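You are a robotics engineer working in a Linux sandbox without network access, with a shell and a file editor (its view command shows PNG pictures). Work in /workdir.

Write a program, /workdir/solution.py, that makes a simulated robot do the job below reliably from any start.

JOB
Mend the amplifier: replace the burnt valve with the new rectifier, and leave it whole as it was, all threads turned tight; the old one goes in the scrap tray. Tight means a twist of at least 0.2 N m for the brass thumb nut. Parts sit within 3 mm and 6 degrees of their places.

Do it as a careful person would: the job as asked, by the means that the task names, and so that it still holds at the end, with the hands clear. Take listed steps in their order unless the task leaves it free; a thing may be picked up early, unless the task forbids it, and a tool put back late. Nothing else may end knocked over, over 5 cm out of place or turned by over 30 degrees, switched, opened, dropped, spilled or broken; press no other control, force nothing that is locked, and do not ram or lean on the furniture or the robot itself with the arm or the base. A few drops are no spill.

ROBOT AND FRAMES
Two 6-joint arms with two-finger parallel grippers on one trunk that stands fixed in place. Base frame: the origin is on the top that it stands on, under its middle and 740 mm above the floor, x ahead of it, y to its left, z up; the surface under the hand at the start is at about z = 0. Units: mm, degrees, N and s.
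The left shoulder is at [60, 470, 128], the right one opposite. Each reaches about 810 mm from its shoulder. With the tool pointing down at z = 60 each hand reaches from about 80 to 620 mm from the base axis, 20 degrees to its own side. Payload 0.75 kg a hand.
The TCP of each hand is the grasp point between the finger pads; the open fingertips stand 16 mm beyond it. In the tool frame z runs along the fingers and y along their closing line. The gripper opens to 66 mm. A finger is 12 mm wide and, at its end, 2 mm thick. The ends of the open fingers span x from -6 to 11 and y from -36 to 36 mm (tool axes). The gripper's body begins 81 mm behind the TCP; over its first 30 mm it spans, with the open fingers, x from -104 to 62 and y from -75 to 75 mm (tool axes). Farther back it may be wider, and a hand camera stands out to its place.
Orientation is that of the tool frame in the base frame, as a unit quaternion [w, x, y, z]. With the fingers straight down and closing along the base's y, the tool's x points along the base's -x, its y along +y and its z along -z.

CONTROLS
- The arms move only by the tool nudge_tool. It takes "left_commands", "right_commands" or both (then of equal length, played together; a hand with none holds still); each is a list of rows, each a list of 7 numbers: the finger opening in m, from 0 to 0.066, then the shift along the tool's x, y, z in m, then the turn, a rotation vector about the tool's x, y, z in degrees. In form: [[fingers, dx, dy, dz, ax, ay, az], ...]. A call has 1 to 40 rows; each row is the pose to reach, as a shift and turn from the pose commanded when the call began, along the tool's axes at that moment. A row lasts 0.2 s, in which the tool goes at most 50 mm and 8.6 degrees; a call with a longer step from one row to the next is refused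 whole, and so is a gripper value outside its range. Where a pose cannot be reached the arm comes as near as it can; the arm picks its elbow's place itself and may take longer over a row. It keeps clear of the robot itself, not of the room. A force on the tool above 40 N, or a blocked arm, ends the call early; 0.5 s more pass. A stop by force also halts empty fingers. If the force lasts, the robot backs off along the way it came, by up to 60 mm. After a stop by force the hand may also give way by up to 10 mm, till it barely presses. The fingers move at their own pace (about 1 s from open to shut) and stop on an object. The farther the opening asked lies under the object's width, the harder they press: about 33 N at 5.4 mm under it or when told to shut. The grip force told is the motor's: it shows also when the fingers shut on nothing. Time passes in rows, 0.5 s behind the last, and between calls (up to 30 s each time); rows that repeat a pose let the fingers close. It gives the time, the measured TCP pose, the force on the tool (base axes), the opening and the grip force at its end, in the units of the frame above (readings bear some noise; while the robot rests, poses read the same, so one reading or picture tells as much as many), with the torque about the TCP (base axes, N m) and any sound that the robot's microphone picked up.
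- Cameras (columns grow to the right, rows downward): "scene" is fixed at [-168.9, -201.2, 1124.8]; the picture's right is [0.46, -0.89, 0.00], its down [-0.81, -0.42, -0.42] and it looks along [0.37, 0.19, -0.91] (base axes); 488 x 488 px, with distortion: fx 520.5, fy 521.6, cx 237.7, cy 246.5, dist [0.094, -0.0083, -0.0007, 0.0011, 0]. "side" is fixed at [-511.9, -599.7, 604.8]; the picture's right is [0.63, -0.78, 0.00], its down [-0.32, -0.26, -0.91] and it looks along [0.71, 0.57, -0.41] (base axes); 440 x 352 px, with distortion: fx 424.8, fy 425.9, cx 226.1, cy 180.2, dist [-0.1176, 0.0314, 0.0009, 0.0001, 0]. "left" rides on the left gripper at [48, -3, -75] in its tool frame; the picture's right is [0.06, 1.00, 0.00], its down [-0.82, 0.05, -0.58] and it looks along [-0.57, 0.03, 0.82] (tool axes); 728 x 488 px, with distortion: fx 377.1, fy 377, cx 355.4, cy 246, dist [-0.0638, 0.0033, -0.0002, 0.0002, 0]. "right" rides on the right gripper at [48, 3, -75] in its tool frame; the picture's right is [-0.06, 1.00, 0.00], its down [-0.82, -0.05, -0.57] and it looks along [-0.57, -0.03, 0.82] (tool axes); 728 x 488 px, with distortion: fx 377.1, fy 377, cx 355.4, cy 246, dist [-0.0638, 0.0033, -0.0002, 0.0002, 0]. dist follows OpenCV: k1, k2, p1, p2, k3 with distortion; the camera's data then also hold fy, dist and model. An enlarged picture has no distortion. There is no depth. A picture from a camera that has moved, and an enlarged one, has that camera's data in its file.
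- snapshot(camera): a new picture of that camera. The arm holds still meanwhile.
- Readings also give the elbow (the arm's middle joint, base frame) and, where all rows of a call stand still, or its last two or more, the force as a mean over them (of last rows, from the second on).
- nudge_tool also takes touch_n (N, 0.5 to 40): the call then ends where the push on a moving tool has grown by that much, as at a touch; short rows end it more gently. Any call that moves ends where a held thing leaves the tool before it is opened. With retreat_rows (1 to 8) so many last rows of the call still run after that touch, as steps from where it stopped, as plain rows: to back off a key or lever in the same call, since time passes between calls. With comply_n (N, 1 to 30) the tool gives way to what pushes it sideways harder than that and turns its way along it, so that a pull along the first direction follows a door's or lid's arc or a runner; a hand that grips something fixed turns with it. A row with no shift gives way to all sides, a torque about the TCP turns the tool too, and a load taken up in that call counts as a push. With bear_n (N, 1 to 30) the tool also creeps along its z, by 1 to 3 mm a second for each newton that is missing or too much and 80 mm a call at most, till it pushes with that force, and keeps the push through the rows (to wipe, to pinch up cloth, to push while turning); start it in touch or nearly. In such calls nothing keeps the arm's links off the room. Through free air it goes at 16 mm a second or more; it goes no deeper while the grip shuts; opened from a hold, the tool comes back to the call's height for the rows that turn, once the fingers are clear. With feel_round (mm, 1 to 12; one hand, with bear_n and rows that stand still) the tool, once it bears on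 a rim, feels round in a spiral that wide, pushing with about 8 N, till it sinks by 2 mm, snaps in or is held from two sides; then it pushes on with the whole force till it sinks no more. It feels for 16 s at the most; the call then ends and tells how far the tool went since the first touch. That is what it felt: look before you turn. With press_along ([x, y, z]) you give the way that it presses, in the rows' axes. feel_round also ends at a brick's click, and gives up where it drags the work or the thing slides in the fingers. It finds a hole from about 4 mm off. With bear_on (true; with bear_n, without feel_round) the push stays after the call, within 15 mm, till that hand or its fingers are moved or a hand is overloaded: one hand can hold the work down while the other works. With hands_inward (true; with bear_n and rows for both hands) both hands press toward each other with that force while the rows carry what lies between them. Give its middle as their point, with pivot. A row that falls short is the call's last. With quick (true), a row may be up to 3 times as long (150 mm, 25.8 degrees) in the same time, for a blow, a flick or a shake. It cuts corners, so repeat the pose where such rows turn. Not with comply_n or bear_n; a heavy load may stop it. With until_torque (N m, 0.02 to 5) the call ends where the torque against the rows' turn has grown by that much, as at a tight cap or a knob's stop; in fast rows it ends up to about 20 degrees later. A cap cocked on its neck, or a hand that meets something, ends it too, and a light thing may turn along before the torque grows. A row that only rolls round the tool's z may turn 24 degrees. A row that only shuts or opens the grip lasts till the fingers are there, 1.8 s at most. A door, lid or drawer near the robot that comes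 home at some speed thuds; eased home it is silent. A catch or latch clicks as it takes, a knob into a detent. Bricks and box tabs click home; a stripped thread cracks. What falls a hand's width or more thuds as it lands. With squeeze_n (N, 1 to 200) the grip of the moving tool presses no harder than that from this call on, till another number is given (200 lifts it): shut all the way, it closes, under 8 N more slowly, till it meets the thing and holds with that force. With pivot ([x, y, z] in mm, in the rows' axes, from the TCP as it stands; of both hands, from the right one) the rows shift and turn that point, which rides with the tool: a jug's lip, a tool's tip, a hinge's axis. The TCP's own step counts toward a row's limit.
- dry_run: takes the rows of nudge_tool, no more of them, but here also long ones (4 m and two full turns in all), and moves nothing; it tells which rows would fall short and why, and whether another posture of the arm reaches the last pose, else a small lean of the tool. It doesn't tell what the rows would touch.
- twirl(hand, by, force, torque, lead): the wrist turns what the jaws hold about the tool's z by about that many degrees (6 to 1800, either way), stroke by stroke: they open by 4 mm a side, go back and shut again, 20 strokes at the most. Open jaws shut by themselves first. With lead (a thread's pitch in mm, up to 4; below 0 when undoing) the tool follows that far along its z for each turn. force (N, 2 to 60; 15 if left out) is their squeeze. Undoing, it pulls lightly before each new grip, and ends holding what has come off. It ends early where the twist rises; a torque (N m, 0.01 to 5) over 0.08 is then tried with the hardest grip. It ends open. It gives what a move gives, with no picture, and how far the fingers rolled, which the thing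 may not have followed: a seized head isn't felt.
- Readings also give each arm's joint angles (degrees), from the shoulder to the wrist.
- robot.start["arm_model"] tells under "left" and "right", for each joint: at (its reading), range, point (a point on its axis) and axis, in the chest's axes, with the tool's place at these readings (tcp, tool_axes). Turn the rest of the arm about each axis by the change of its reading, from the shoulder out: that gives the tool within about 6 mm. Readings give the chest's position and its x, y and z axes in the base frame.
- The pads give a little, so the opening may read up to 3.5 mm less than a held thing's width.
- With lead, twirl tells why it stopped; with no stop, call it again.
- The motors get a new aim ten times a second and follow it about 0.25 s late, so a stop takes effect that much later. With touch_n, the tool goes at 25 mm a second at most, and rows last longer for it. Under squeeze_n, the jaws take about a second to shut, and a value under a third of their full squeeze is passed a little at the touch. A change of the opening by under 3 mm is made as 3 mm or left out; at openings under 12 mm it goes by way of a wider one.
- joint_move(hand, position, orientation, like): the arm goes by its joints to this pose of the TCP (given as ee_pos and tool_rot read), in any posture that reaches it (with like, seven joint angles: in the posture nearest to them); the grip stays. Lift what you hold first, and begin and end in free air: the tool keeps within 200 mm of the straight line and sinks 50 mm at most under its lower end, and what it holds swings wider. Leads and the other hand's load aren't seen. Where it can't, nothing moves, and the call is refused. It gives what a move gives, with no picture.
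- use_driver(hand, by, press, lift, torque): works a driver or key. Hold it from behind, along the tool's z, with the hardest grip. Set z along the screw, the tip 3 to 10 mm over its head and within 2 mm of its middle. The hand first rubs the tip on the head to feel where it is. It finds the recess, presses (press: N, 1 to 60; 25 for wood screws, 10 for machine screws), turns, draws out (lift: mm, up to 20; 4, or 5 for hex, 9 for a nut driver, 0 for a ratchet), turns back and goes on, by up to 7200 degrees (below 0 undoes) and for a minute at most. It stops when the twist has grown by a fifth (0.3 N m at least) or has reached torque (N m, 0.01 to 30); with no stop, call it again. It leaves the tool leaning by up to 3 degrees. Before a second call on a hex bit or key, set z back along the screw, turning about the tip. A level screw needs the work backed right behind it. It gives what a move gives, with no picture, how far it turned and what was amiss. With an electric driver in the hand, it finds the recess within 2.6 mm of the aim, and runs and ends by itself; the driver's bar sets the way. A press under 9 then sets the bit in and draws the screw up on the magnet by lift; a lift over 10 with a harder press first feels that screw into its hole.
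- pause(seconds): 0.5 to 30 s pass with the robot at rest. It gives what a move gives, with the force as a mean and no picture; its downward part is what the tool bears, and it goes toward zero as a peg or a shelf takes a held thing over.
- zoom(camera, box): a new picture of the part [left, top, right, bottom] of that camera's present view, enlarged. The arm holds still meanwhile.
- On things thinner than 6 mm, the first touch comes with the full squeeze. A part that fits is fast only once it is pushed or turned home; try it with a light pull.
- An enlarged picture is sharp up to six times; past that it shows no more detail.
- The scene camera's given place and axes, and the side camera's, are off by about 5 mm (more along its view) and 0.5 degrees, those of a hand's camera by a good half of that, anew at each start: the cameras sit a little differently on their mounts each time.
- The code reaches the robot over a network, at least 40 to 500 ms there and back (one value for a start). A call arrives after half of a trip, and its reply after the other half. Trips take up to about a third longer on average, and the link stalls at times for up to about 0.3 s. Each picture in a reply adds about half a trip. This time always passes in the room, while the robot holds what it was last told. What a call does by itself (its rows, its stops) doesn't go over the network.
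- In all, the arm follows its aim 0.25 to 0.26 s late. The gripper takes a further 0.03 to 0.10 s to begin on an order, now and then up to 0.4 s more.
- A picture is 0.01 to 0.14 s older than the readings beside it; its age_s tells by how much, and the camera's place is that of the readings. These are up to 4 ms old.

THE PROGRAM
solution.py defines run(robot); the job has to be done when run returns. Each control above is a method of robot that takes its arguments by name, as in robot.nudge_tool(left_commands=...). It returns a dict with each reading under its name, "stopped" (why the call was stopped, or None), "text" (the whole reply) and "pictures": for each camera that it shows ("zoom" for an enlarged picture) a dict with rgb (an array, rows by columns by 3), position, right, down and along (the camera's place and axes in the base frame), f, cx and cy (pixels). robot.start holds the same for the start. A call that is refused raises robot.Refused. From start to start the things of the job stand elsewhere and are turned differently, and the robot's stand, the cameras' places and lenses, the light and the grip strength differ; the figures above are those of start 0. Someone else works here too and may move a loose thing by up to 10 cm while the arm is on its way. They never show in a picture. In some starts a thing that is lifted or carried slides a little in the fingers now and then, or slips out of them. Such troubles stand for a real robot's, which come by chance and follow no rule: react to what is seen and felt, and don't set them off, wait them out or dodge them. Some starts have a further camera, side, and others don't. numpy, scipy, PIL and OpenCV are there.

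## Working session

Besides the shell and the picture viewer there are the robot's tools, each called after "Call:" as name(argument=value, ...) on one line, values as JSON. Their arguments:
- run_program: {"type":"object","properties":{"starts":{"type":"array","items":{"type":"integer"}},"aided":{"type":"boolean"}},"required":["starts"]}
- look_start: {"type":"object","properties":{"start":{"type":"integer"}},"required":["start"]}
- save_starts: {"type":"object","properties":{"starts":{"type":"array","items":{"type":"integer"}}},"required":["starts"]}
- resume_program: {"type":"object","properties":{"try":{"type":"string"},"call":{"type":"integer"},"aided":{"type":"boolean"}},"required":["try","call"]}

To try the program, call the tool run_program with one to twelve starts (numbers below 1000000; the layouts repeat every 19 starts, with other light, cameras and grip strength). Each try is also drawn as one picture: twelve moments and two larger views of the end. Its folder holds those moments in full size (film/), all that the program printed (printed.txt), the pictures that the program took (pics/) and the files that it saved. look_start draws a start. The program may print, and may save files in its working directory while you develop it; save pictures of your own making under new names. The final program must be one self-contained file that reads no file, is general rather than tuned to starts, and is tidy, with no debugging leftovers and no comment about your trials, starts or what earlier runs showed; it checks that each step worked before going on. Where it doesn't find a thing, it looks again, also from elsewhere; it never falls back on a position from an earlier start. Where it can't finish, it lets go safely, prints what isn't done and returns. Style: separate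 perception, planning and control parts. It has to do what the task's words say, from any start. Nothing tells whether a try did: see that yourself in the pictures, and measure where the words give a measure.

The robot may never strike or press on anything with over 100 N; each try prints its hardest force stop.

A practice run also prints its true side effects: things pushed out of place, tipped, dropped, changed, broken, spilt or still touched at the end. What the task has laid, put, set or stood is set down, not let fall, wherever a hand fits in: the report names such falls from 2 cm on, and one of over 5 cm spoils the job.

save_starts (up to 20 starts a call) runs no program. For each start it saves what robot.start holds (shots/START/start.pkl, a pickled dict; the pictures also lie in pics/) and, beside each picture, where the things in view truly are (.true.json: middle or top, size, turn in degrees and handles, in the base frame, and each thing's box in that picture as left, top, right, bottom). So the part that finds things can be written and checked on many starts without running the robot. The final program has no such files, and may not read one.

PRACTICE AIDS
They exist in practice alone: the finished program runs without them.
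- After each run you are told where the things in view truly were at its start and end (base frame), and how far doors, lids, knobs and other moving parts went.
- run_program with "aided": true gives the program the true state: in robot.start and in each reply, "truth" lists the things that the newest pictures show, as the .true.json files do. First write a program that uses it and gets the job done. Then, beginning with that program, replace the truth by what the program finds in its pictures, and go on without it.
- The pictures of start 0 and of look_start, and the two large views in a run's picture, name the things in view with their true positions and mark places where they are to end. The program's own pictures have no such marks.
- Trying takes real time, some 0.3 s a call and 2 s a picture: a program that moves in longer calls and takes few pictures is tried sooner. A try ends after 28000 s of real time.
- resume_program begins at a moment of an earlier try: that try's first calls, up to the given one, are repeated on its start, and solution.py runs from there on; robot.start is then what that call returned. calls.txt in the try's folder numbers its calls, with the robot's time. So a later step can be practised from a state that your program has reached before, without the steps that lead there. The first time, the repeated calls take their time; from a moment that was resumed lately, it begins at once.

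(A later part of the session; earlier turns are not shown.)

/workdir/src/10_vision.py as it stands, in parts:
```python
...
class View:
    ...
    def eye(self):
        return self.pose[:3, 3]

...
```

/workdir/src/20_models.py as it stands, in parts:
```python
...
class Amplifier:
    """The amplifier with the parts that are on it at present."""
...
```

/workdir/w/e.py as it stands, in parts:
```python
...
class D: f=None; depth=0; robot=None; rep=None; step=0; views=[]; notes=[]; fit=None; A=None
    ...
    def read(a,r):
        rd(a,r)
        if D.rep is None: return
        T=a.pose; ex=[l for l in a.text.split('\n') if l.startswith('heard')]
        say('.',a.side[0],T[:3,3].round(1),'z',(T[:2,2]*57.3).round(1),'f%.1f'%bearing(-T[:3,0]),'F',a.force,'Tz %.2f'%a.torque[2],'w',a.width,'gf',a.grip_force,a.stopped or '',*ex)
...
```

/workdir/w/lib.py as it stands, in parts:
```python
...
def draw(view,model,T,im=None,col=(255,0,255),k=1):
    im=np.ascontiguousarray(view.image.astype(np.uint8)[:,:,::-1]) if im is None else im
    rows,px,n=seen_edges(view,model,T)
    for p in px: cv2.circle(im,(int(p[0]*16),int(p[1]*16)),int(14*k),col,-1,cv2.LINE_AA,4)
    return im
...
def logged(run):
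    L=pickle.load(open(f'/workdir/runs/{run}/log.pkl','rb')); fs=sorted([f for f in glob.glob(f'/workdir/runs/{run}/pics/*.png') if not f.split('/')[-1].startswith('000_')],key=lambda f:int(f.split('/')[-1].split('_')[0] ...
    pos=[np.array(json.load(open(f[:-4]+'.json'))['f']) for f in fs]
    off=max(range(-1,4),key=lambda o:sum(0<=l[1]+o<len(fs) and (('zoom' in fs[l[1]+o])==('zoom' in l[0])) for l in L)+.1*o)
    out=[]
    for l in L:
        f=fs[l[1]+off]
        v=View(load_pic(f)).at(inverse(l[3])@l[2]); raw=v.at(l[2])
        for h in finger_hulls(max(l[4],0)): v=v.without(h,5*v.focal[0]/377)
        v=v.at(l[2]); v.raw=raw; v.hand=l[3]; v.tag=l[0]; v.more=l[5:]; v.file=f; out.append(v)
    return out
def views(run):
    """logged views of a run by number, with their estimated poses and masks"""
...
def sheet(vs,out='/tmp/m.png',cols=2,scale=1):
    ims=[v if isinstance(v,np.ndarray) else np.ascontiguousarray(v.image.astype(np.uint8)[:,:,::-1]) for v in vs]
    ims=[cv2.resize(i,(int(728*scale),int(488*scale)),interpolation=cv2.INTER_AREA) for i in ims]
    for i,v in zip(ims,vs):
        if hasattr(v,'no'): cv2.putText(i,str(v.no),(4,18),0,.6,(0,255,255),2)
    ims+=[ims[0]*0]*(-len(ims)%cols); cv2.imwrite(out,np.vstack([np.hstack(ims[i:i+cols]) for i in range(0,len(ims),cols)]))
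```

```bash
cd /workdir && cat src/10_vision.py
```

```text
# ======================================================================================
# Perception: cameras and the fit of edge models to pictures
# ======================================================================================

class View:
    """A picture with its lens and its camera's pose; `blind` masks what hides the scene."""

    def __init__(self, picture):
        self.image = np.asarray(picture["rgb"], np.float32)
        self.height, self.width = self.image.shape[:2]
        u, _, v = np.linalg.svd(np.array([picture[k] for k in ("right", "down", "along")], float).T)
        self.pose = pose(picture["position"], u @ v)
        self.focal = np.array([picture["f"], picture.get("fy") or picture["f"]], float)
        self.centre = np.array([picture["cx"], picture["cy"]], float)
        dist = picture.get("dist")
        self.dist = np.zeros(5) if dist is None else np.asarray(dist, float)
        self.blind = np.zeros((self.height, self.width), bool)

    @property
    def eye(self):
        return self.pose[:3, 3]

    def at(self, new_pose):
        view = copy.copy(self)
        view.pose = new_pose
        return view

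    def unmasked(self):
        view = copy.copy(self)
        view.blind = np.zeros_like(self.blind)
        return view

    def depth(self, points):
        return (np.asarray(points, float) - self.eye) @ self.pose[:3, 2]

    def pixels(self, points):
        d = (np.asarray(points, float) - self.eye) @ self.pose[:3, :3]
        z = np.maximum(d[..., 2], 1.0)
        x, y = d[..., 0] / z, d[..., 1] / z
        k1, k2, p1, p2 = self.dist[:4]
        r2 = np.minimum(x * x + y * y, 2.0)
        gain = 1 + k1 * r2 + k2 * r2 * r2
        bent = np.stack([x * gain + 2 * p1 * x * y + p2 * (r2 + 2 * x * x),
                         y * gain + 2 * p2 * x * y + p1 * (r2 + 2 * y * y)], -1)
        return bent * self.focal + self.centre

    def rays(self, pixels):
        flat = (np.asarray(pixels, float) - self.centre) / self.focal
        flat = cv2.undistortPoints(flat.reshape(-1, 1, 2), np.eye(3), self.dist).reshape(flat.shape)
        return unit(np.concatenate([flat, np.ones(flat.shape[:-1] + (1,))], -1) @ self.pose[:3, :3].T)

    def on_level(self, pixels, z):
        """Where the rays of these pixels meet the level z."""
        rays = self.rays(pixels)
        return self.eye + rays * ((z - self.eye[2]) / np.minimum(rays[..., 2], -1e-3))[..., None]

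    def shows(self, points, margin=4):
        u = self.pixels(points)
        inside = ((u[..., 0] > margin) & (u[..., 0] < self.width - 1 - margin) & (u[..., 1] > margin)
                  & (u[..., 1] < self.height - 1 - margin) & (self.depth(points) > 20))
        column = np.clip(u[..., 0], 0, self.width - 1).astype(int)
        row = np.clip(u[..., 1], 0, self.height - 1).astype(int)
        return inside & ~self.blind[row, column]

    def outline(self, points, grow=0):
        """A mask of the convex hull of these points in the picture."""
        mask = np.zeros((self.height, self.width), np.uint8)
        hull = cv2.convexHull(np.clip(self.pixels(points), -2e4, 2e4).astype(np.int32))
        cv2.fillConvexPoly(mask, hull, 1)
        if grow:
            cv2.polylines(mask, [hull], True, 1, 2 * int(grow) + 1)
        return mask > 0

    def without(self, points, grow=4):
        """The view with the convex hull of these points masked."""
        view = copy.copy(self)
        view.blind = self.blind | self.outline(points, grow)
        return view

    def colours(self, points):
        return sample(self.image, self.pixels(points))

    def mask(self, *colours):
        """The pixels that have one of these colours: ranges of hue, saturation and value."""
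        hue, saturation, value = cv2.split(cv2.cvtColor(cv2.blur(self.image, (3, 3)) / 255, cv2.COLOR_RGB2HSV))
        mask = np.zeros(hue.shape, bool)
        for (h0, h1), (s0, s1), (v0, v1) in colours:
            mask |= (((hue - h0) % 360 <= h1 - h0) & (saturation >= s0) & (saturation <= s1)
                     & (value >= v0) & (value <= v1))
        return mask & ~self.blind

    def painted(self, *colours):
        """The view in black and white: white where it has one of these colours."""
        view = copy.copy(self)
        view.image = cv2.blur(np.dstack([self.mask(*colours).astype(np.float32) * 255] * 3), (3, 3))
        return view

    def patches(self, colours, z, areas):
        """The middles, on the level z, of the patches of these colours whose size in mm2 is within `areas`."""
        mask = cv2.morphologyEx(self.mask(*colours).astype(np.uint8), cv2.MORPH_CLOSE, np.ones((5, 5), np.uint8))
        _, _, stats, middles = cv2.connectedComponentsWithStats(mask)
        if len(middles) < 2:
            return []
        points = self.on_level(middles[1:], z)
        sizes = stats[1:, cv2.CC_STAT_AREA] * (self.depth(points) / self.focal[0]) ** 2
        return list(points[(sizes > areas[0]) & (sizes < areas[1]) & (self.depth(points) < 620)])


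def sample(image, pixels):
    flat = np.asarray(pixels, np.float32).reshape(-1, 2)
    count = len(flat)
    flat = np.vstack([flat, np.zeros((-count % 1024, 2), np.float32)]).reshape(-1, 1024, 2)
    values = cv2.remap(image, flat, None, cv2.INTER_LINEAR, borderMode=cv2.BORDER_REPLICATE)
    return values.reshape((-1,) + image.shape[2:])[:count].reshape(np.shape(pixels)[:-1] + image.shape[2:])


# An edge model is an array with a row for each sample: its point, the edge's direction, the
# outward normal and a polarity (1: darker inside, -1: lighter inside, 0: either).

def edge_rows(points, along, outward, polarity):
    points = np.asarray(points, float)
    return np.c_[points, np.broadcast_to(along, points.shape), np.broadcast_to(outward, points.shape),
                 np.full(len(points), float(polarity))]


def line_edges(a, b, outward, polarity, count):
    a, b = np.asarray(a, float), np.asarray(b, float)
    shares = (np.arange(count)[:, None] + 0.5) / count
    return edge_rows(a + shares * (b - a), unit(b - a), outward, polarity)


def ring_edges(centre, radius, polarity=0, count=24):
    out = np.array([heading(a) for a in np.arange(count) * 360.0 / count])
    return edge_rows(np.asarray(centre, float) + radius * out, np.cross(EZ, out), out, polarity)


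def flank_edges(centre, radius, z0, z1, eye, polarity=0, count=8):
    """The two outlines of an upright cylinder."""
    centre = np.array([centre[0], centre[1], 0.0])
    toward = (eye - centre) * [1, 1, 0]
    spread = np.degrees(np.arccos(min(radius / (np.linalg.norm(toward) + 1e-9), 1.0)))
    rows = []
    for sign in (-1, 1):
        out = heading(bearing(toward) + sign * spread)
        foot = centre + radius * out
        rows.append(line_edges(foot + z0 * EZ, foot + z1 * EZ, out, polarity, count))
    return np.vstack(rows)


def box_edges(box, eye, polarity=0, rounding=0.0, spacing=4.0, creases=False):
    """The outline of a box as seen from `eye`, and its near edges if `creases`."""
    corners = np.array(box, float)
    rows = [np.zeros((0, 10))]
    for axis in range(3):
        a, b = [i for i in range(3) if i != axis]
        length = corners[1, axis] - corners[0, axis] - 2 * rounding - 2
        count = int(length / spacing)
        for side_a, side_b in ((0, 0), (0, 1), (1, 0), (1, 1)):
            na, nb = np.eye(3)[a] * (2 * side_a - 1), np.eye(3)[b] * (2 * side_b - 1)
            start = np.zeros(3)
            start[[axis, a, b]] = corners[0, axis] + rounding + 1, corners[side_a, a], corners[side_b, b]
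            facing = int((eye - start) @ na > 0) + int((eye - start) @ nb > 0)
            if count < 1 or facing == 0 or (facing == 2 and not creases):
                continue
            out = unit(na + nb if facing == 2 else np.cross(np.eye(3)[axis], eye - start))
            out *= np.sign(out @ (na + nb))
            if nb[2] >= 0:
                start += rounding * (out - na - nb)
            rows.append(line_edges(start, start + length * np.eye(3)[axis], out, polarity * (facing == 1), count))
    return np.vstack(rows)


def behind(points, eye, boxes, margin=0.8):
    """Which points are hidden from the eye by one of the boxes."""
    hidden = np.zeros(len(points), bool)
    sight = eye - points
    sight = np.where(abs(sight) < 1e-9, 1e-9, sight)
    for low, high in boxes:
        t0, t1 = (np.add(low, margin) - points) / sight, (np.subtract(high, margin) - points) / sight
        enter, leave = np.minimum(t0, t1).max(1), np.maximum(t0, t1).min(1)
        hidden |= (enter < leave) & (leave > 0) & (enter < 1)
    return hidden


def edge_normals(view, rows):
    """The pixels of edge samples, and their outward normals in the picture."""
    pixels = view.pixels(rows[:, :3])
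    along = unit(view.pixels(rows[:, :3] + 0.1 * rows[:, 3:6]) - pixels)
    normals = np.c_[along[:, 1], -along[:, 0]]
    outward = view.pixels(rows[:, :3] + 0.1 * rows[:, 6:9]) - pixels
    return pixels, normals * np.where((outward * normals).sum(1) < 0, -1, 1)[:, None]


def seen_edges(view, model, T):
    """The samples of a model at pose T that a view shows, with their pixels and normals."""
    local = view.at(inverse(T) @ view.pose)
    rows, boxes = model(local.eye)
    rows = rows[local.shows(rows[:, :3]) & ~behind(rows[:, :3], local.eye, boxes)]
    return (rows,) + edge_normals(local, rows)


def nearest_edges(image, pixels, normals, polarity, reach):
    """How far along each normal the likeliest edge lies, and a weight for its contrast."""
    offsets = np.arange(-reach - 1, reach + 1.01)
    along = np.c_[-normals[:, 1], normals[:, 0]]
    line = pixels[:, None] + offsets[None, :, None] * normals[:, None]
    profile = sum(sample(image, line + k * along[:, None]) for k in (-1.5, 0, 1.5)) / 3
    slope, offsets = (profile[:, 2:] - profile[:, :-2]) / 2, offsets[1:-1]
    size = np.where(polarity[:, None] * slope.mean(2) < 0, 0, np.sqrt((slope ** 2).mean(2)))
    contrast = size / np.sqrt(profile[:, 1:-1].mean(2) + 12)
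    peak = np.zeros(size.shape, bool)
    peak[:, 1:-1] = (size[:, 1:-1] >= size[:, :-2]) & (size[:, 1:-1] > size[:, 2:])
    merit = peak * np.minimum(contrast, 1 + 0.2 * contrast) * np.exp(-0.5 * (offsets / (0.8 * reach)) ** 2)
    n, i = np.arange(len(pixels)), merit.argmax(1).clip(1, len(offsets) - 2)
    before, top, after = size[n, i - 1], size[n, i], size[n, i + 1]
    fine = np.clip(0.5 * (before - after) / np.minimum(before - 2 * top + after, -1e-6), -0.5, 0.5)
    return offsets[i] + fine, peak[n, i] * np.clip((contrast[n, i] - 0.15) / 0.4, 0, 1)


class Fit:
    """Parameters that lay a model on pictures; `support` is the share of samples on an edge."""

    def __init__(self, x, cov, support=0.0, count=0):
        self.x, self.cov, self.support, self.count = x, cov, support, count

    def good(self, support=0.55, count=25):
        return self.support >= support and self.count >= count


def fit_edges(views, model, place, spread, reaches, start=None):
    """Find x so that the model at the pose place(x) lies on the edges of the views.

    `spread` holds the standard deviations (or the covariance) of x about zero, and
    `reaches` how many pixels far each round looks.
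    """
    spread = np.asarray(spread, float)
    prior = np.linalg.inv(spread) if spread.ndim == 2 else np.diag(spread ** -2.0)
    x = np.zeros(len(prior)) if start is None else np.array(start, float)
    for reach in reaches:
        found = []
        for view in views:
            rows, pixels, normals = seen_edges(view, model, place(x))
            if len(rows):
                offsets, weights = nearest_edges(view.image, pixels, normals, rows[:, 9], reach)
                found.append((view, rows[:, :3], pixels + offsets[:, None] * normals, normals, weights))
        if not found:
            return Fit(x, np.linalg.inv(prior))

        def misses(x):
            T = place(x)
            return np.concatenate([((goal - view.pixels(carry(T, points))) * normals).sum(1)
                                   for view, points, goal, normals, _ in found])

        weights, scale = np.concatenate([f[4] for f in found]), max(0.5, reach / 5)
        for _ in range(3):
            miss = misses(x)
            slopes = np.stack([(miss - misses(x + 0.01 * e)) / 0.01 for e in np.eye(len(x))], 1)
            w = weights / (scale ** 2 + miss ** 2) / 4
            normal = slopes.T @ (slopes * w[:, None]) + prior
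            x = x + np.linalg.solve(normal, slopes.T @ (w * miss) - prior @ x)
    on_edge = (abs(misses(x)) < max(1.0, reaches[-1] / 3)) & (weights > 0.3)
    return Fit(x, np.linalg.inv(normal), float(on_edge.mean()), int(on_edge.sum()))


class Slopes:
    """Smoothed colour gradients of a view, to score many placements of a model at once."""

    def __init__(self, view, blur):
        self.view = view
        smooth = cv2.GaussianBlur(np.sqrt(view.image + 8), (0, 0), blur) * (blur / 2.5)
        self.gx, self.gy = cv2.Sobel(smooth, -1, 1, 0) / 8, cv2.Sobel(smooth, -1, 0, 1) / 8
        for g in (self.gx, self.gy):
            g[view.blind] = 0
            g[[0, -1]] = 0
            g[:, [0, -1]] = 0

    def score(self, pixels, normals, polarity):
        column = np.clip(pixels[..., 0] + 0.5, 0, self.view.width - 1).astype(int)
        row = np.clip(pixels[..., 1] + 0.5, 0, self.view.height - 1).astype(int)
        gx, gy = self.gx[row, column], self.gy[row, column]
        nx, ny = normals[:, 0, None].astype(np.float32), normals[:, 1, None].astype(np.float32)
        across, along = gx * nx + gy * ny, gx * ny - gy * nx
        size = np.sqrt((across ** 2).mean(-1)) * (across.mean(-1) * polarity >= 0)
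        return np.clip((size - 2 * np.sqrt((along ** 2).mean(-1))) / 0.15, 0, 1).mean(-1)


def search_camera_turn(view, model, span=10.0, roll=8.0):
    """The turn of a camera, about its own axes, that best lays a model on its picture."""
    rows, _, normals = seen_edges(view, model, np.eye(4))
    if len(rows) < 20:
        return np.zeros(3)
    every = len(rows) // 200 + 1
    rows, normals = rows[::every], normals[::every]
    slopes, local = Slopes(view, 2.5), view.at(np.eye(4))
    points = carry(inverse(view.pose), rows[:, :3])
    tilts = np.arange(-span, span + 0.01, np.degrees(4 / view.focal[0]))
    best = (-1.0, np.zeros(3))
    for twist in np.arange(-roll, roll + 0.01, 2.0):
        turns = np.array([(a, b, twist) for a in tilts for b in tilts])
        moved = points @ Rotation.from_rotvec(np.radians(turns)).as_matrix()
        scores = slopes.score(local.pixels(moved), normals, rows[:, 9])
        if scores.max() > best[0]:
            best = (scores.max(), turns[scores.argmax()])
    return best[1]


def refit(views, model, guess, spread, reach=20, finest=2):
    """The pose near a guess that lays the model on the views, and its fit."""
    reaches = [r for r in (30, 20, 12, 8, 5, 3, 2) if finest <= r <= reach]
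    fit = fit_edges(views, model, lambda x: guess @ step(x), np.maximum(spread, 0.01), reaches)
    return guess @ step(fit.x), fit


def search_places(views, model, middle, span, yaws, spacing):
    """Poses of a model on the level of `middle` that suit the views, the likeliest first."""
    ticks = [np.arange(-half, half + 0.01, spacing) for half in span]
    shifts = np.stack(np.meshgrid(*ticks, [0.0], indexing="ij"), -1).reshape(-1, 3) + middle
    cells = np.round((shifts - middle) / 160).astype(int) @ [1, 100, 0]
    scores = np.zeros((len(yaws), len(shifts)))
    for view in views:
        slopes = Slopes(view, np.clip(0.6 * spacing * view.focal[0] / np.linalg.norm(view.eye - middle), 1, 8))
        for (i, yaw), cell in itertools.product(enumerate(yaws), np.unique(cells)):
            near = shifts[cells == cell]
            local = view.at(inverse(pose(near.mean(0)) @ spin(yaw)) @ view.pose)
            rows, boxes = model(local.eye)
            rows = rows[~behind(rows[:, :3], local.eye, boxes)]
            rows = rows[::len(rows) // 120 + 1]
            normals = edge_normals(local, rows)[1]
            points = carry(spin(yaw), rows[:, :3]) + near[:, None]
            scores[i, cells == cell] += slopes.score(view.pixels(points), normals, rows[:, 9])
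    while scores.max() > 0:
        i, j = np.unravel_index(scores.argmax(), scores.shape)
        yield pose(shifts[j]) @ spin(yaws[i])
        scores[np.ix_(abs(yaws - yaws[i]) < 15, np.linalg.norm(shifts - shifts[j], axis=1) < 4 * spacing)] = 0


def search_shift(view, model, guess, reach):
    """The guess shifted sideways, by up to `reach`, to where the model suits the view best."""
    rows, _, normals = seen_edges(view, model, guess)
    if not len(rows):
        return guess
    shifts = grid_points((0, 0), reach, 1.0)
    scores = Slopes(view, 3.0).score(view.pixels(carry(guess, rows[:, :3]) + shifts[:, None]), normals, rows[:, 9])
    return shifted(guess, shifts[scores.argmax()])


def find_outline(views, model, middle, span, yaws, count):
    """The pose of a model that stands on the level of `middle` within `span` of it, or None."""
    found = [refit(views, model, guess, [10, 10, 2, 0.5, 0.5, 6], 20, 8)
             for guess in itertools.islice(search_places(views, model, middle, span, yaws, 8), 3)]
    found = [(fit.count, level(T)) for T, fit in found if fit.good(0.7, count)]
    return max(found, key=lambda pair: pair[0])[1] if found else None
```

```bash
cd /workdir && python3 - <<'E'
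exec(open('/workdir/w/lib.py').read())
V=views('034_start78')
v=V[26]; a=Amplifier(); a.__dict__.update(v.l['amp'])
V2=views('034_start79')
print([ (l['no'],l['call'],l['side'],int(l['f'])) for l in V2.L if 378<=l['call']<=390])
ns=[l['no'] for l in V2.L if 378<=l['call']<=388 and l['side']=='left'][-4:]
sheet([v,draw(v,a,np.eye(4))]+[V2[n] for n in ns])
E
awk '$1>=368 && $1<=392' runs/034_start79/log.txt | grep -v " \. [rl] " | cut -c1-170
```

```text
[(75, 383, 'left', 377), (76, 384, 'left', 1548), (77, 387, 'left', 377), (78, 388, 'left', 1528)]
 368   849   pic 71 left 
 368   849   sight L True 0.89/346 moved [ 0.1 -0.2  0.2 -0.1  0.1 -0. ]
 369   849   pic 72 left zoom
 369   849   >travel  L T([ 32.8 274.8 227.1] b80.0 z[ -6.4 -36.3  -0.8]) 66.00
 372   856   pic 73 left 
 372   856   sight L True 0.74/284 moved [-0.3  0.   0.   0.1  0.1 -0. ]
 373   856   pic 74 left zoom
 373   856  =watch_cage -> 0.26  
 373   856    fits 0.96/108 0.97/109 0.75/518
 373   856  >settle R T([  0.5   0.1 251.8] b-89.9 z[-1.  14.1 -1. ]) [22.7 -0.9 88.9] 1.50 0.30
 375   859  =settle -> 0.36  
 376   862  >settle R T([  0.5   0.1 159.8] b-89.9 z[-1.  14.1 -1. ]) [22.7 -0.9 88.9] 0.40 0.30
 382   867  =settle -> 0.38  
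 382   867  >watch_cage  (T([-114.5  232.3  227.1] b135.0 z[ 26.  -26.   -0.8]),T([ 32.8 274.8 227.1] b80.0 z[ -6.4 -36.3  -0.8]))
 383   867   pic 75 left 
 383   867   sight L True 0.76/132 moved [ 0.1  0.1  0.1 -0.   0.   0.1]
 384   867   pic 76 left zoom
 384   867   >travel  L T([-114.5  232.3  227.1] b135.0 z[ 26.  -26.   -0.8]) 66.00
 387   874   pic 77 left 
 387   874   sight L True 0.99/231 moved [ 0.5  0.4  0.2  0.   0.  -0. ]
 388   874   pic 78 left zoom
 388   874   !! TROUBLE found no cage in the left camera's views
 388   874    fits 0.76/85 0.98/110 0.50/343
 388   874 RECOVER 388: found no cage in the left camera's views @put_cage_on>lower_cage>watch_cage>needed
```

View /tmp/m.png

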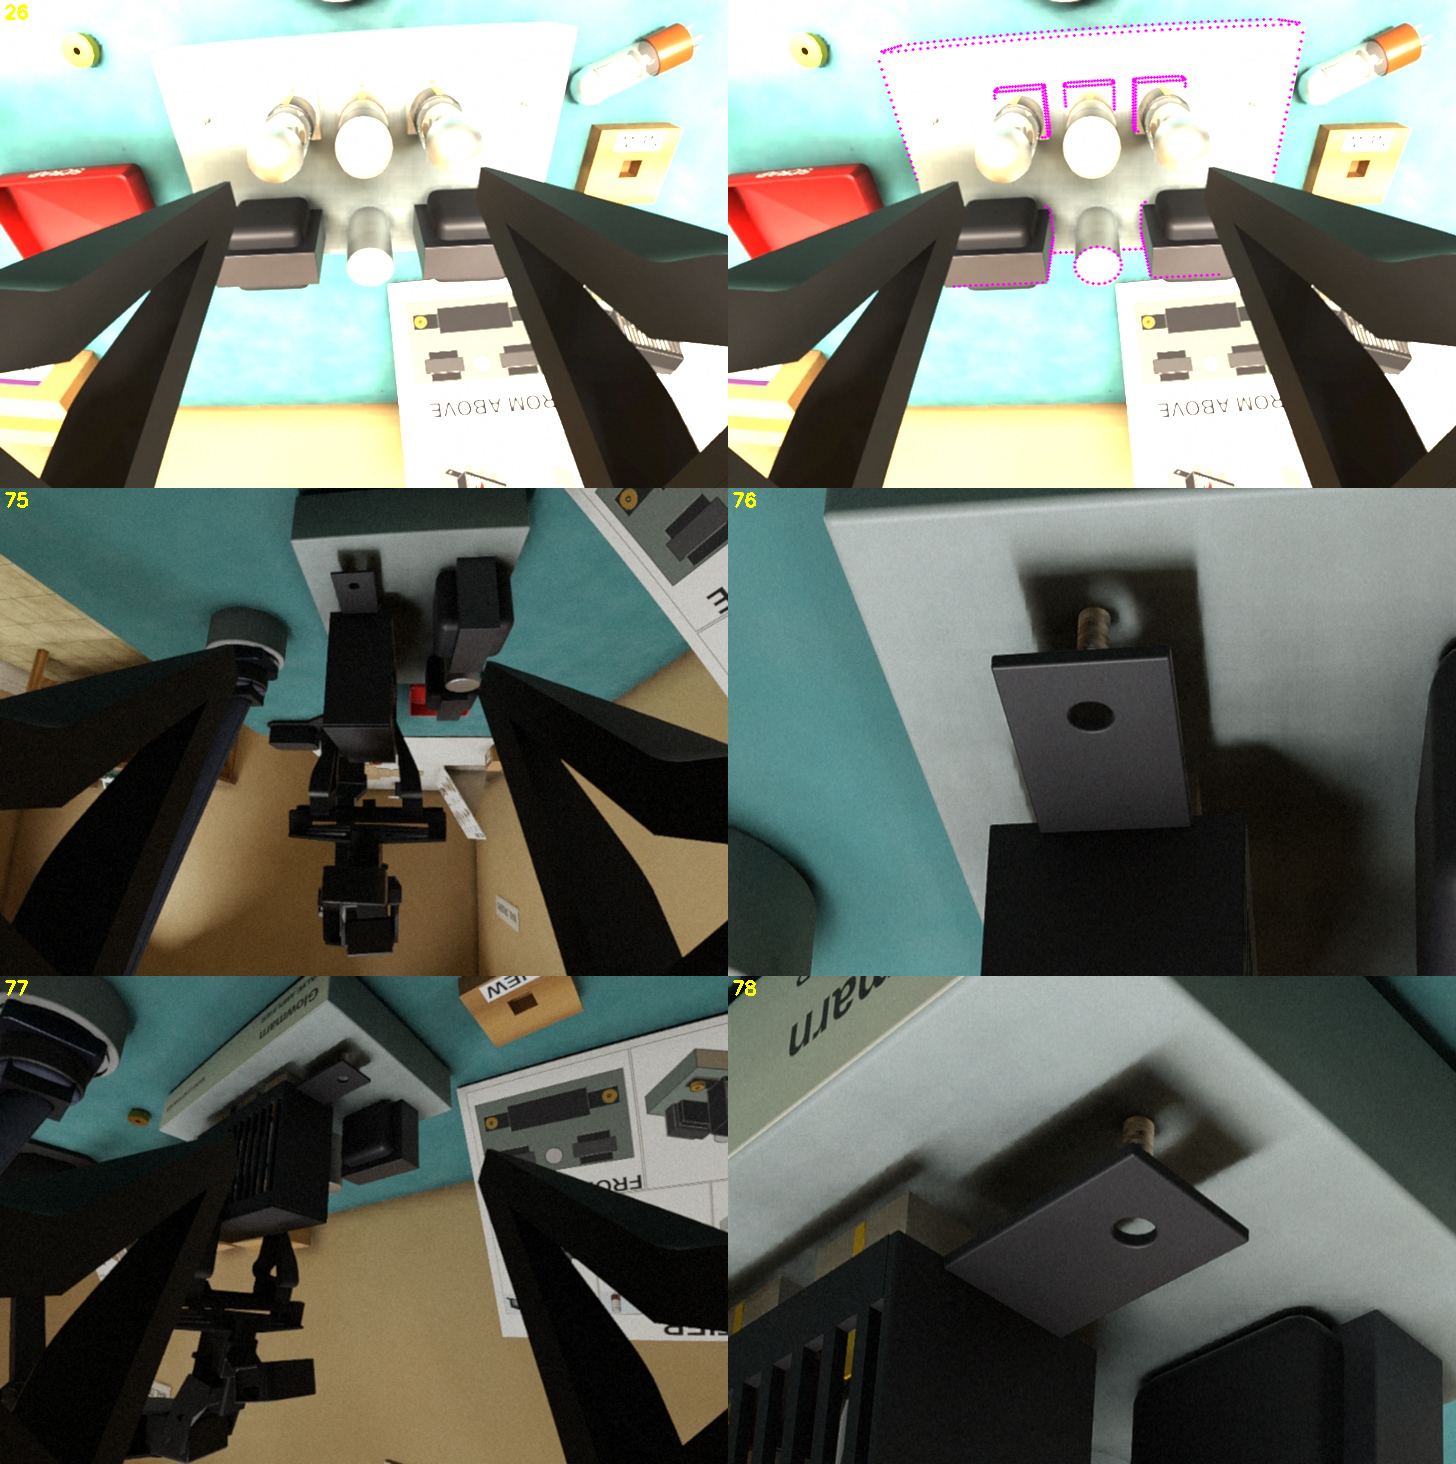

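```bash
cd /workdir && cat src/30_find.py | sed -n '40,289p'
```

```text
def share_of(view, colours, points):
    """The share of these points at which the view has one of the colours."""
    return float(sample(view.mask(*colours).astype(np.float32), view.pixels(points)).mean())


def valve_skin(view, valve, z0, z1):
    """Points on the side of a valve that faces the camera."""
    toward = bearing(carry(inverse(valve), view.eye))
    return carry(valve, [heading(toward + a) * GLASS_RADIUS + z * EZ
                         for a in range(-60, 61, 10) for z in np.linspace(z0, z1, 8)])


def dome_skin(view, valve):
    """Points on the part of a valve's dome that faces the camera."""
    middle = carry(valve, SHOULDER * EZ)
    out = np.array([unit(heading(a) + rise * EZ) for a in range(0, 360, 15) for rise in (0, 0.2, 0.5, 1, 2)])
    out = out @ valve[:3, :3].T
    facing = out @ unit(view.eye - middle)
    return middle + 0.9 * GLASS_RADIUS * out[facing >= min(0.3, facing.max())]


def find_burnt_socket(view):
    """Which socket holds the valve whose dome is chalk white, not silver; None if that is not plain."""
    evenness = {}
    for socket in (-1, 0, 1):
        points = dome_skin(view, seated_valve(socket))
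        if view.shows(points).mean() < 0.6:
            return None
        dull, bright = np.percentile(view.colours(points[view.shows(points)]).mean(1), [15, 97])
        evenness[socket] = dull / bright
    second, first = sorted(evenness.values())[-2:]
    return max(evenness, key=evenness.get) if first > max(0.55, second + 0.12) else None


def stripe_bearing(view, valve):
    """The bearing, in the valve's frame, of the yellow stripe on its base; None if it does not show."""
    local = view.at(inverse(valve) @ view.pose)
    angles = bearing(local.eye) + np.arange(-68.0, 68.1)
    around = np.array([heading(a) for a in angles]) * (BASE_RADIUS + 0.3)
    points = around[:, None] + np.linspace(PIN_LENGTH + 5, BASE_TOP - 5, 12)[:, None] * EZ
    if local.shows(points).mean() < 0.9:
        return None
    red, green, blue = np.moveaxis(local.colours(points), -1, 0)
    yellow = np.median((np.minimum(red, green) - blue) / (red + green + blue + 10), axis=1)
    yellow -= np.median(yellow)
    peak = yellow.argmax()
    band = np.flatnonzero((yellow > yellow[peak] / 2) & (abs(np.arange(len(angles)) - peak) < 22))
    if yellow[peak] < 0.08 or not 6 <= len(band) <= 30 or band[0] == 0 or band[-1] == len(angles) - 1:
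        return None
    return float(wrap(angles[band].mean()))


class Mat:
    """Where the mat has been seen bare."""

    def __init__(self):
        self.views = []

    def add(self, view):
        self.views.append(view.painted(MAT))

    def bare(self, points):
        seen = np.zeros(np.shape(points)[:-1], bool)
        for view in self.views:
            seen |= view.shows(points) & (view.colours(points)[..., 0] > 200)
        return seen


class Part:
    """A loose thing with its last known pose; it is `lost` while that is in doubt.

    Its shape is made of boxes, rounded sideways by `radius`.  `width` is what the fingers
    read when they hold it.  Each kind has `find`, which gives its pose in a view, or None.
    A `twin` is another part that looks like it.
    """

    def __init__(self, name, model, boxes, radius=0.0, width=None):
        self.name, self.model, self.boxes, self.radius, self.width = name, model, boxes, radius, width
        core = np.vstack([box_points(box, 26) for box in boxes])
        self.points = np.vstack([core + rim for rim in disc_points(radius, 8)[:8]]) if radius else core
        self.centre = (self.points.min(0) + self.points.max(0)) / 2
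        self.pose, self.lost, self.twin = None, True, None

    @property
    def middle(self):
        return carry(self.pose, self.centre)

    @property
    def upright(self):
        return self.pose[2, 2] > 0.9

    def stays(self, view):
        """Whether a view has the part where it was."""
        T, fit = refit([view], self.model, self.pose, [3, 3, 3, 1, 1, 1], 12)
        return fit.good(0.5, 20) and np.linalg.norm((carry(T, self.centre) - self.middle)[:2]) < 3.5

    def is_twin(self, T):
        size = np.ptp(self.points, axis=0).max()
        return self.twin.pose is not None and np.linalg.norm(carry(T, self.centre) - self.twin.middle) < 0.7 * size


class Box(Part):
    """A plain box of certain colours that stands on the mat."""

    def __init__(self, name, box, colours, walls=None):
        super().__init__(name, box_model(box), walls or [box])
        self.colours, self.size = colours, np.subtract(box[1], box[0])

    def find(self, view):
        x, y, z = self.size
        places = view.patches(self.colours, z / 2, (0.3 * x * y, 1.9 * x * y))
        for place in places + ([] if self.pose is None else [self.middle]):
            T = find_outline([view.painted(*self.colours)], self.model, place * [1, 1, 0], (y / 3, y / 3),
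                             np.arange(-90.0, 90, 6), 0.25 * (x + y))
            if T is not None:
                return T
        return None

    def stays(self, view):
        """Whether a view, which may show only a part of the box, has it where it was."""
        low, high = self.points.min(0), self.points.max(0)
        outer, inner = (view.outline(carry(self.pose, box_points((low - rim, high + rim)))) & ~view.blind
                        for rim in np.array([(8, 8, 0), (-8, -8, 0)]))
        wrong = (view.mask(*self.colours) & ~outer) | (view.mask(MAT) & inner)
        return wrong.sum() < 0.03 * inner.sum()


class Cage(Part):
    """The valve cage; its frame is the bench frame when it is in its place."""

    def __init__(self):
        super().__init__("valve cage", cage_model, [CAGE] + FLANGES, width=53.4)

    def find(self, view):
        last = level(self.pose)
        guesses = [self.pose, shifted(last, (ground(last[:3, 3]) - DECK_Z - last[2, 3]) * EZ)]
        for guess in itertools.chain(guesses, self.elsewhere(view)):
            T, fit = refit([view], self.model, guess, [6, 6, 4, 1.5, 1.5, 4])
            if fit.good(0.7, 70):
                return T
        return None

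    def elsewhere(self, view):
        ahead = view.on_level((view.width / 2, view.height / 3), 0.0)
        yaws = bearing(self.pose[:3, 0]) + np.arange(-85.0, 86, 5)
        yield from itertools.islice(search_places([view], self.model, ahead - DECK_Z * EZ, (160, 160), yaws, 8), 3)


class Nut(Part):
    """A brass thumb nut.  It may lie on its hub, on its top or on its rim."""

    def __init__(self, name):
        super().__init__(name, nut_model, [((0, 0, 0), (0, 0, NUT_HEIGHT))], NUT_RADIUS, 23.3)

    def find(self, view):
        brass, found = view.mask(BRASS, GLARE), []
        hulls = [np.vstack([disc_points(radius)[:12] + z * EZ for z in (z0, z1)])
                 for radius, z0, z1 in ((NUT_RADIUS, NUT_HUB, NUT_HEIGHT), (HUB_RADIUS, 0, NUT_HUB))]

        def overlap(T):
            shape = np.any([view.outline(carry(T, hull)) for hull in hulls], 0) & ~view.blind
            around = view.outline(carry(T, self.centre) + box_points(((-18,) * 3, (18,) * 3), 36))
            return (shape & brass).sum() / max((shape | (brass & around)).sum(), 1)

        places = [self.middle] + [place for z in (0.0, DECK_Z) for place in view.patches(
            [BRASS, GLARE], z + 9, (150, 1100)) if ground(place) == z]
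        for place in places:
            high, low, middle = (view.on_level(view.pixels(place), ground(place) + z) for z in (8, 5, NUT_RADIUS))
            on_rim = sorted((lying_pose(middle, heading(a), 8) for a in range(0, 360, 15)), key=overlap)[-6:]
            for guess in [pose(high - 8 * EZ), pose(low + 8 * EZ, turn(180 * EX))] + on_rim:
                spread = [4, 4, 3, 0, 0, 0] if abs(guess[2, 2]) > 0.5 else [4, 1, 4, 0, 8, 0]
                T, fit = refit([view], whole_nut_model, guess, spread, 12)
                if fit.good(0.45, 25) and overlap(T) > 0.5 and self.rests(view, T) and not self.is_twin(T):
                    as_it_was = not self.lost and T[:3, 2] @ self.pose[:3, 2] > 0.9
                    way = np.linalg.norm(T[:3, 3] - self.pose[:3, 3])
                    found.append((fit.support + overlap(T) + 0.08 * as_it_was - way / 1000, T))
        return max(found, key=lambda pair: pair[0])[1] if found else None

    def rests(self, view, T):
        """Whether a pose lies on the amplifier's deck, on the mat or in the tray."""
        middle = carry(T, self.centre)
        if ground(middle):
            return abs(middle[2] - 12 - DECK_Z) < 12
        return share_of(view, [MAT, RED], middle * [1, 1, 0] + disc_points(NUT_RADIUS + 12)[:12]) > 0.4


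class Valve(Part):
    """A valve with a brown base and a light dome; it is `keyed` while its pose also tells where its stripe is."""

    def __init__(self, name):
        super().__init__(name, valve_model, [((0, 0, 0), (0, 0, VALVE_LENGTH))], BASE_RADIUS, 26.7)
        self.keyed = False

    def fitted(self, view, guess):
        return refit([view], self.model, guess, [5, 5, 2, 0.5, 0.5, 0] if guess[2, 2] > 0.9 else [5, 5, 5, 5, 5, 0])

    def find(self, view):
        if self.pose is not None:
            T, fit = self.fitted(view, self.pose)
            base = share_of(view, [DIM_BROWN], valve_skin(view, T, PIN_LENGTH + 3, BASE_TOP - 3))
            if fit.good(0.68, 45) or (fit.good(0.52, 35) and base > 0.5):
                return T
        self.keyed = False
        return self.find_anew(view)

    def find_anew(self, view):
        slopes = Slopes(view, 2.0)
        brown, light, wood = (view.mask(*c).astype(np.float32) for c in ([DIM_BROWN], [GREY, BEIGE], [WOOD]))

        def merit(T):
            rows, pixels, normals = seen_edges(view, self.model, T)
            if len(rows) < 60:
                return -1.0
            base, dome, glass = (sample(mask, view.pixels(points)).mean() for mask, points in (
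                (brown, valve_skin(view, T, PIN_LENGTH + 3, BASE_TOP - 3)), (light, dome_skin(view, T)),
                (wood, valve_skin(view, T, BASE_TOP + 25, SHOULDER))))
            return slopes.score(pixels, normals, rows[:, 9]) + min(base, 0.4 + dome) - glass

        def plausible(T):
            middle = carry(T, self.centre)
            if (self.is_twin(T) or behind(middle[None], view.eye, [CHASSIS])[0] or view.depth(middle) > 520
                    or view.shows(carry(T, self.points)).mean() < 0.8):
                return False
            return ground(middle) or share_of(view, [MAT, RED], middle * [1, 1, 0] + disc_points(55)[:12]) > 0.15

        guesses = []
        for z, colour in itertools.product((0.0, DECK_Z), (BROWN, RUST)):
            for base in view.patches([colour], z + BASE_RADIUS, (150, 1300)):
                if ground(base) == z:
                    guesses += sorted((lying_valve(base, d) for d in range(0, 360, 8)), key=merit)[-3:]
        for base in view.patches([DIM_BROWN], 24, (100, 1300)):
            away = unit((base - view.eye) * [1, 1, 0])
            if not behind(base[None], view.eye, [CHASSIS])[0]:
                guesses.append(max((pose(base + by * away - 24 * EZ) for by in range(0, 18, 3)), key=merit))
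        found = [self.fitted(view, self.fitted(view, guess)[0]) for guess in sorted(guesses, key=merit)[-6:]]
        found = [(fit.support + merit(T), T) for T, fit in found if fit.good(0.65, 55) and plausible(T)]
        return max([(1.7, None)] + found, key=lambda pair: pair[0])[1]


def lying_pose(point, axis, along):
    """The pose of a round thing that lies along an axis, with its point at the height `along` there."""
    side = unit(np.cross(axis, EZ))
    return pose(point - along * axis, np.c_[side, np.cross(axis, side), axis])


def lying_valve(base, direction):
    """The pose of a valve that lies with the middle of its base there and its dome toward a bearing."""
    return lying_pose(base, unit(heading(direction) - 0.03 * EZ), (PIN_LENGTH + BASE_TOP) / 2)
```

```bash
cd /workdir && python3 - <<'E'
exec(open('/workdir/w/lib.py').read())
V=views('034_start78')
sheet([V[n] for n in (1,2,3,5,8,9,10,13,14,20,21,22,23,25,26)],cols=3,scale=.66)
import glob
for run in sorted(glob.glob('/workdir/runs/03[24]_*')):
    out=[]
    for side in('left','right'):
        fs=sorted(glob.glob(run+'/pics/*_%s.png'%side))[1::3]
        a=[cv2.imread(f)[::4,::4] for f in fs]
        out.append('%s mean %3.0f clip avg %.2f max %.2f'%(side[0],np.mean(a),np.mean([(i.min(2)>245).mean() for i in a]),max((i.min(2)>245).mean() for i in a)))
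    print(run[-11:],*out)
E
```

```text
Traceback (most recent call last):
  File "<stdin>", line 3, in <module>
  File "<string>", line 43, in __missing__
StopIteration
```

View /tmp/m.png

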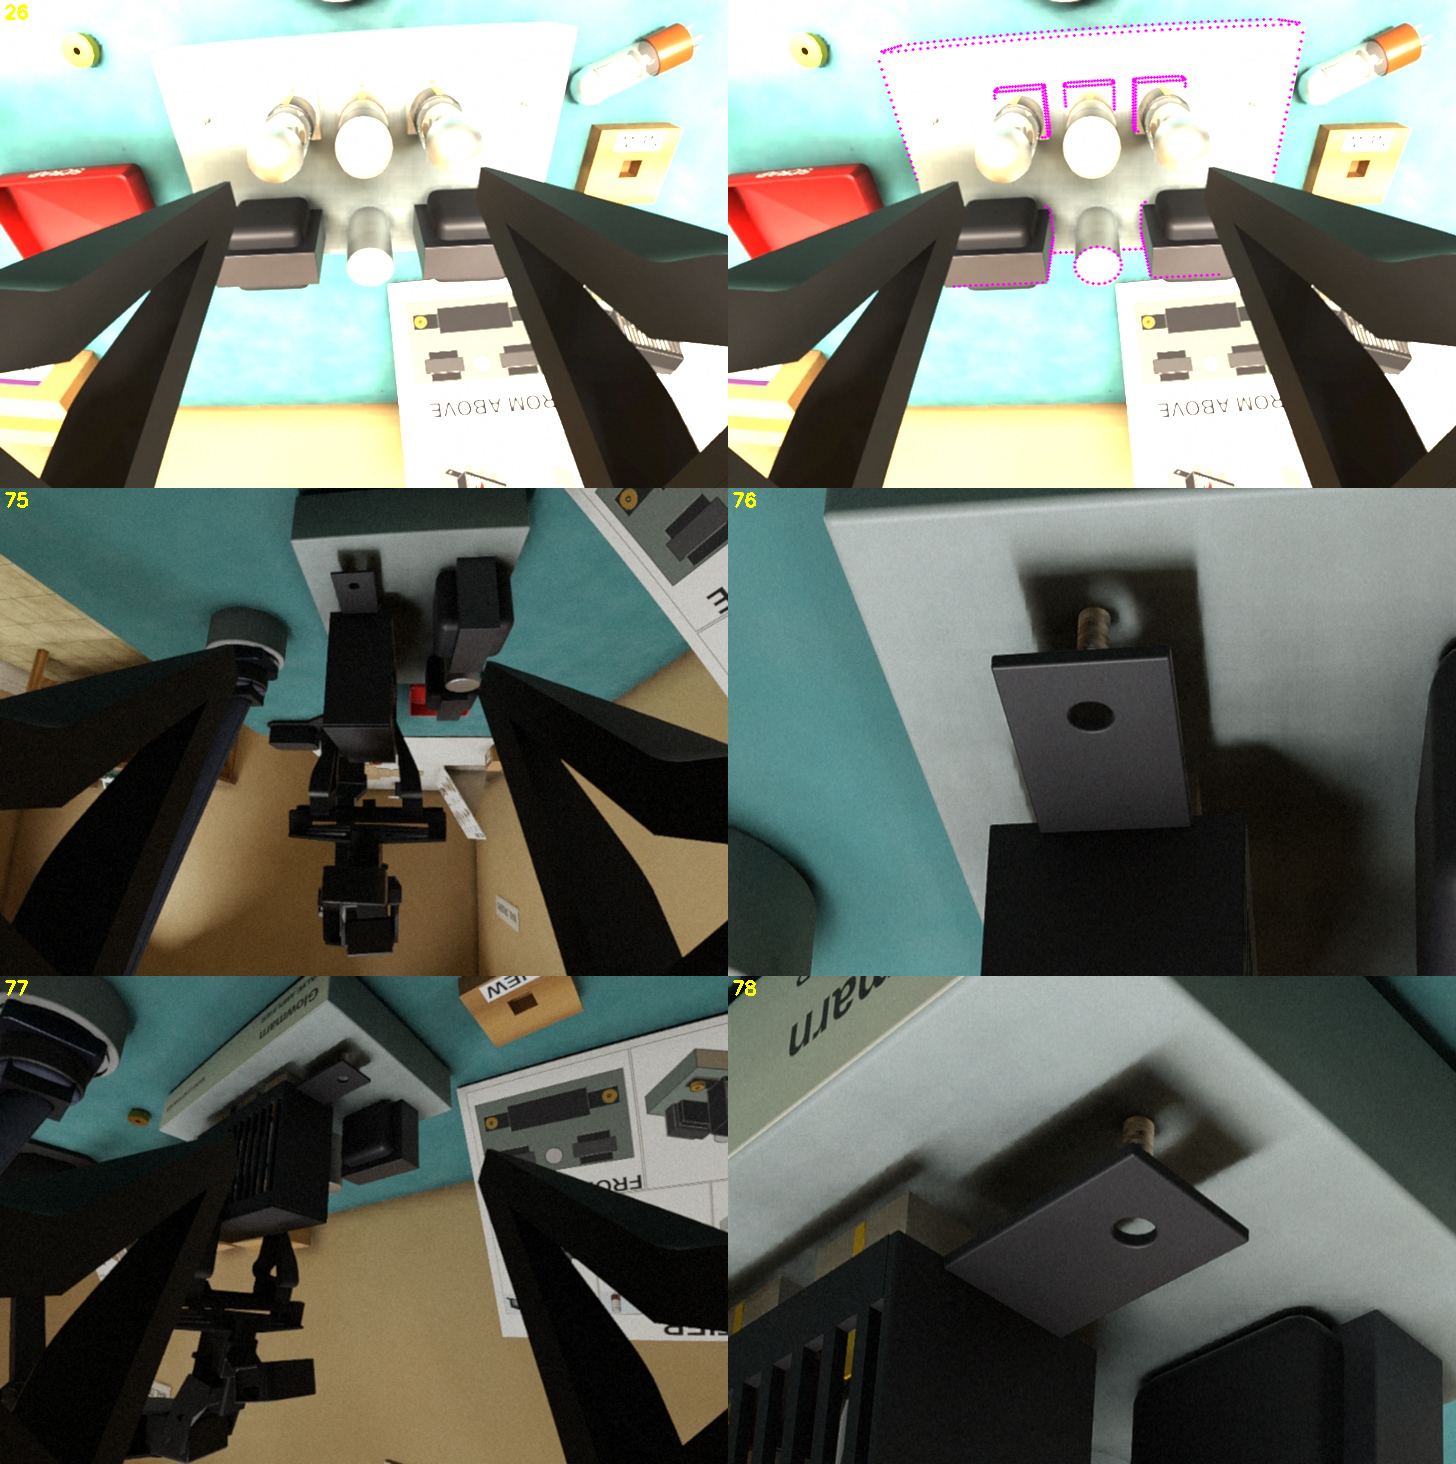

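```bash
cd /workdir && python3 - <<'E'
exec(open('/workdir/w/lib.py').read())
V=views('034_start78')
ns=[l['no'] for l in V.L if l['side']=='right'][:15]
sheet([V[n] for n in ns],cols=3,scale=.6)
import glob
for run in sorted(glob.glob('/workdir/runs/0[23]*')):
    out=[]
    if len(glob.glob(run+'/pics/*.png'))<12: continue
    for side in('left','right'):
        fs=sorted(glob.glob(run+'/pics/*_%s.png'%side))[::2]
        if not fs: continue
        a=[cv2.imread(f)[::4,::4] for f in fs]
        out.append('%s %3.0f %.2f %.2f'%(side[0],np.mean(a),np.mean([(i.min(2)>245).mean() for i in a]),max((i.min(2)>245).mean() for i in a)))
    print(run[-11:].replace('start',''),*out,end=' | ')
E
```

```text
/020_0 r  44 0.00 0.00 | /022_1 l  84 0.00 0.00 r  84 0.00 0.00 | 022_11 l  97 0.00 0.00 r 101 0.00 0.00 | 022_13 l  95 0.00 0.00 r  88 0.00 0.00 | 022_14 l  81 0.00 0.00 r  88 0.00 0.00 | 022_16 l  89 0.00 0.00 r 100 0.00 0.00 | /022_2 l  92 0.00 0.00 r  70 0.00 0.00 | /022_3 l  81 0.00 0.00 r  89 0.00 0.00 | /022_4 l  91 0.00 0.00 r  96 0.00 0.00 | /022_5 l 102 0.00 0.01 r  91 0.00 0.00 | /022_6 l  84 0.00 0.00 r  84 0.00 0.00 | /022_7 l  84 0.00 0.00 r  76 0.00 0.00 | /022_9 l  95 0.00 0.00 r  79 0.00 0.00 | 023_19 l  68 0.00 0.00 r  80 0.01 0.13 | 023_20 l  65 0.00 0.00 r  62 0.00 0.00 | 023_26 l  82 0.00 0.00 r  79 0.00 0.00 | 023_33 l  77 0.00 0.00 r  73 0.00 0.00 | 024_38 l  71 0.00 0.00 r  66 0.00 0.00 | 024_39 l  65 0.00 0.00 r  68 0.00 0.00 | 024_45 l  61 0.00 0.00 r  64 0.00 0.00 | 024_52 l  58 0.00 0.00 r  60 0.00 0.00 | 025_57 l  78 0.00 0.01 r  84 0.00 0.00 | 025_58 l  58 0.00 0.00 r  66 0.00 0.00 | 025_59 l  59 0.00 0.00 r  64 0.00 0.00 | 025_60 l  73 0.00 0.00 r  57 0.00 0.00 | 025_61 l  69 0.00 0.00 r  65 0.00 0.00 | 025_62 l  63 0.00 0.00 r  56 0.00 0.00 |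 025_63 l  63 0.00 0.00 r  81 0.00 0.00 | 025_71 l  79 0.01 0.03 r  73 0.00 0.00 | 030_60 l  75 0.02 0.04 | 031_60 l 100 0.02 0.05 | 032_57 l  74 0.00 0.01 r  78 0.00 0.00 | 032_60 l  70 0.00 0.01 r  54 0.00 0.00 | 032_61 l  62 0.00 0.00 r  66 0.00 0.00 | 032_63 l  53 0.00 0.00 r  79 0.00 0.01 | 032_65 l  66 0.00 0.00 r  64 0.00 0.00 | 032_66 l  62 0.00 0.01 r  62 0.00 0.00 | 032_67 l  85 0.00 0.03 r  78 0.00 0.01 | 032_68 l  55 0.00 0.00 r  60 0.00 0.00 | 032_69 l  75 0.00 0.01 r  78 0.00 0.00 | 032_70 l  68 0.00 0.00 r  80 0.01 0.04 | 032_72 l  64 0.00 0.00 r  77 0.00 0.00 | 032_73 l  61 0.00 0.00 r  62 0.00 0.00 | 033_69 l  53 0.00 0.00 | 034_67 l  78 0.00 0.03 r  75 0.00 0.02 | 034_68 l  56 0.00 0.00 r  60 0.00 0.00 | 034_74 l  72 0.00 0.00 r  75 0.00 0.00 | 034_75 l  56 0.00 0.00 r  60 0.00 0.00 | 034_76 l  57 0.00 0.00 r  69 0.00 0.00 | 034_77 l  69 0.00 0.00 r  68 0.00 0.00 | 034_78 l  78 0.00 0.00 r 162 0.18 0.24 | 034_79 l  59 0.00 0.00 r  54 0.00 0.00 | 034_80 l  74 0.00 0.01 r  69 0.00 0.00 | 034_81 l  80 0.00 0.01 r  79 0.00 0.00 | 034_82 l  54 0.00 0.00 r  63 0.00 0.00 | 034_83 l  75 0.00 0.00 r  77 0.00 0.01 | 
```

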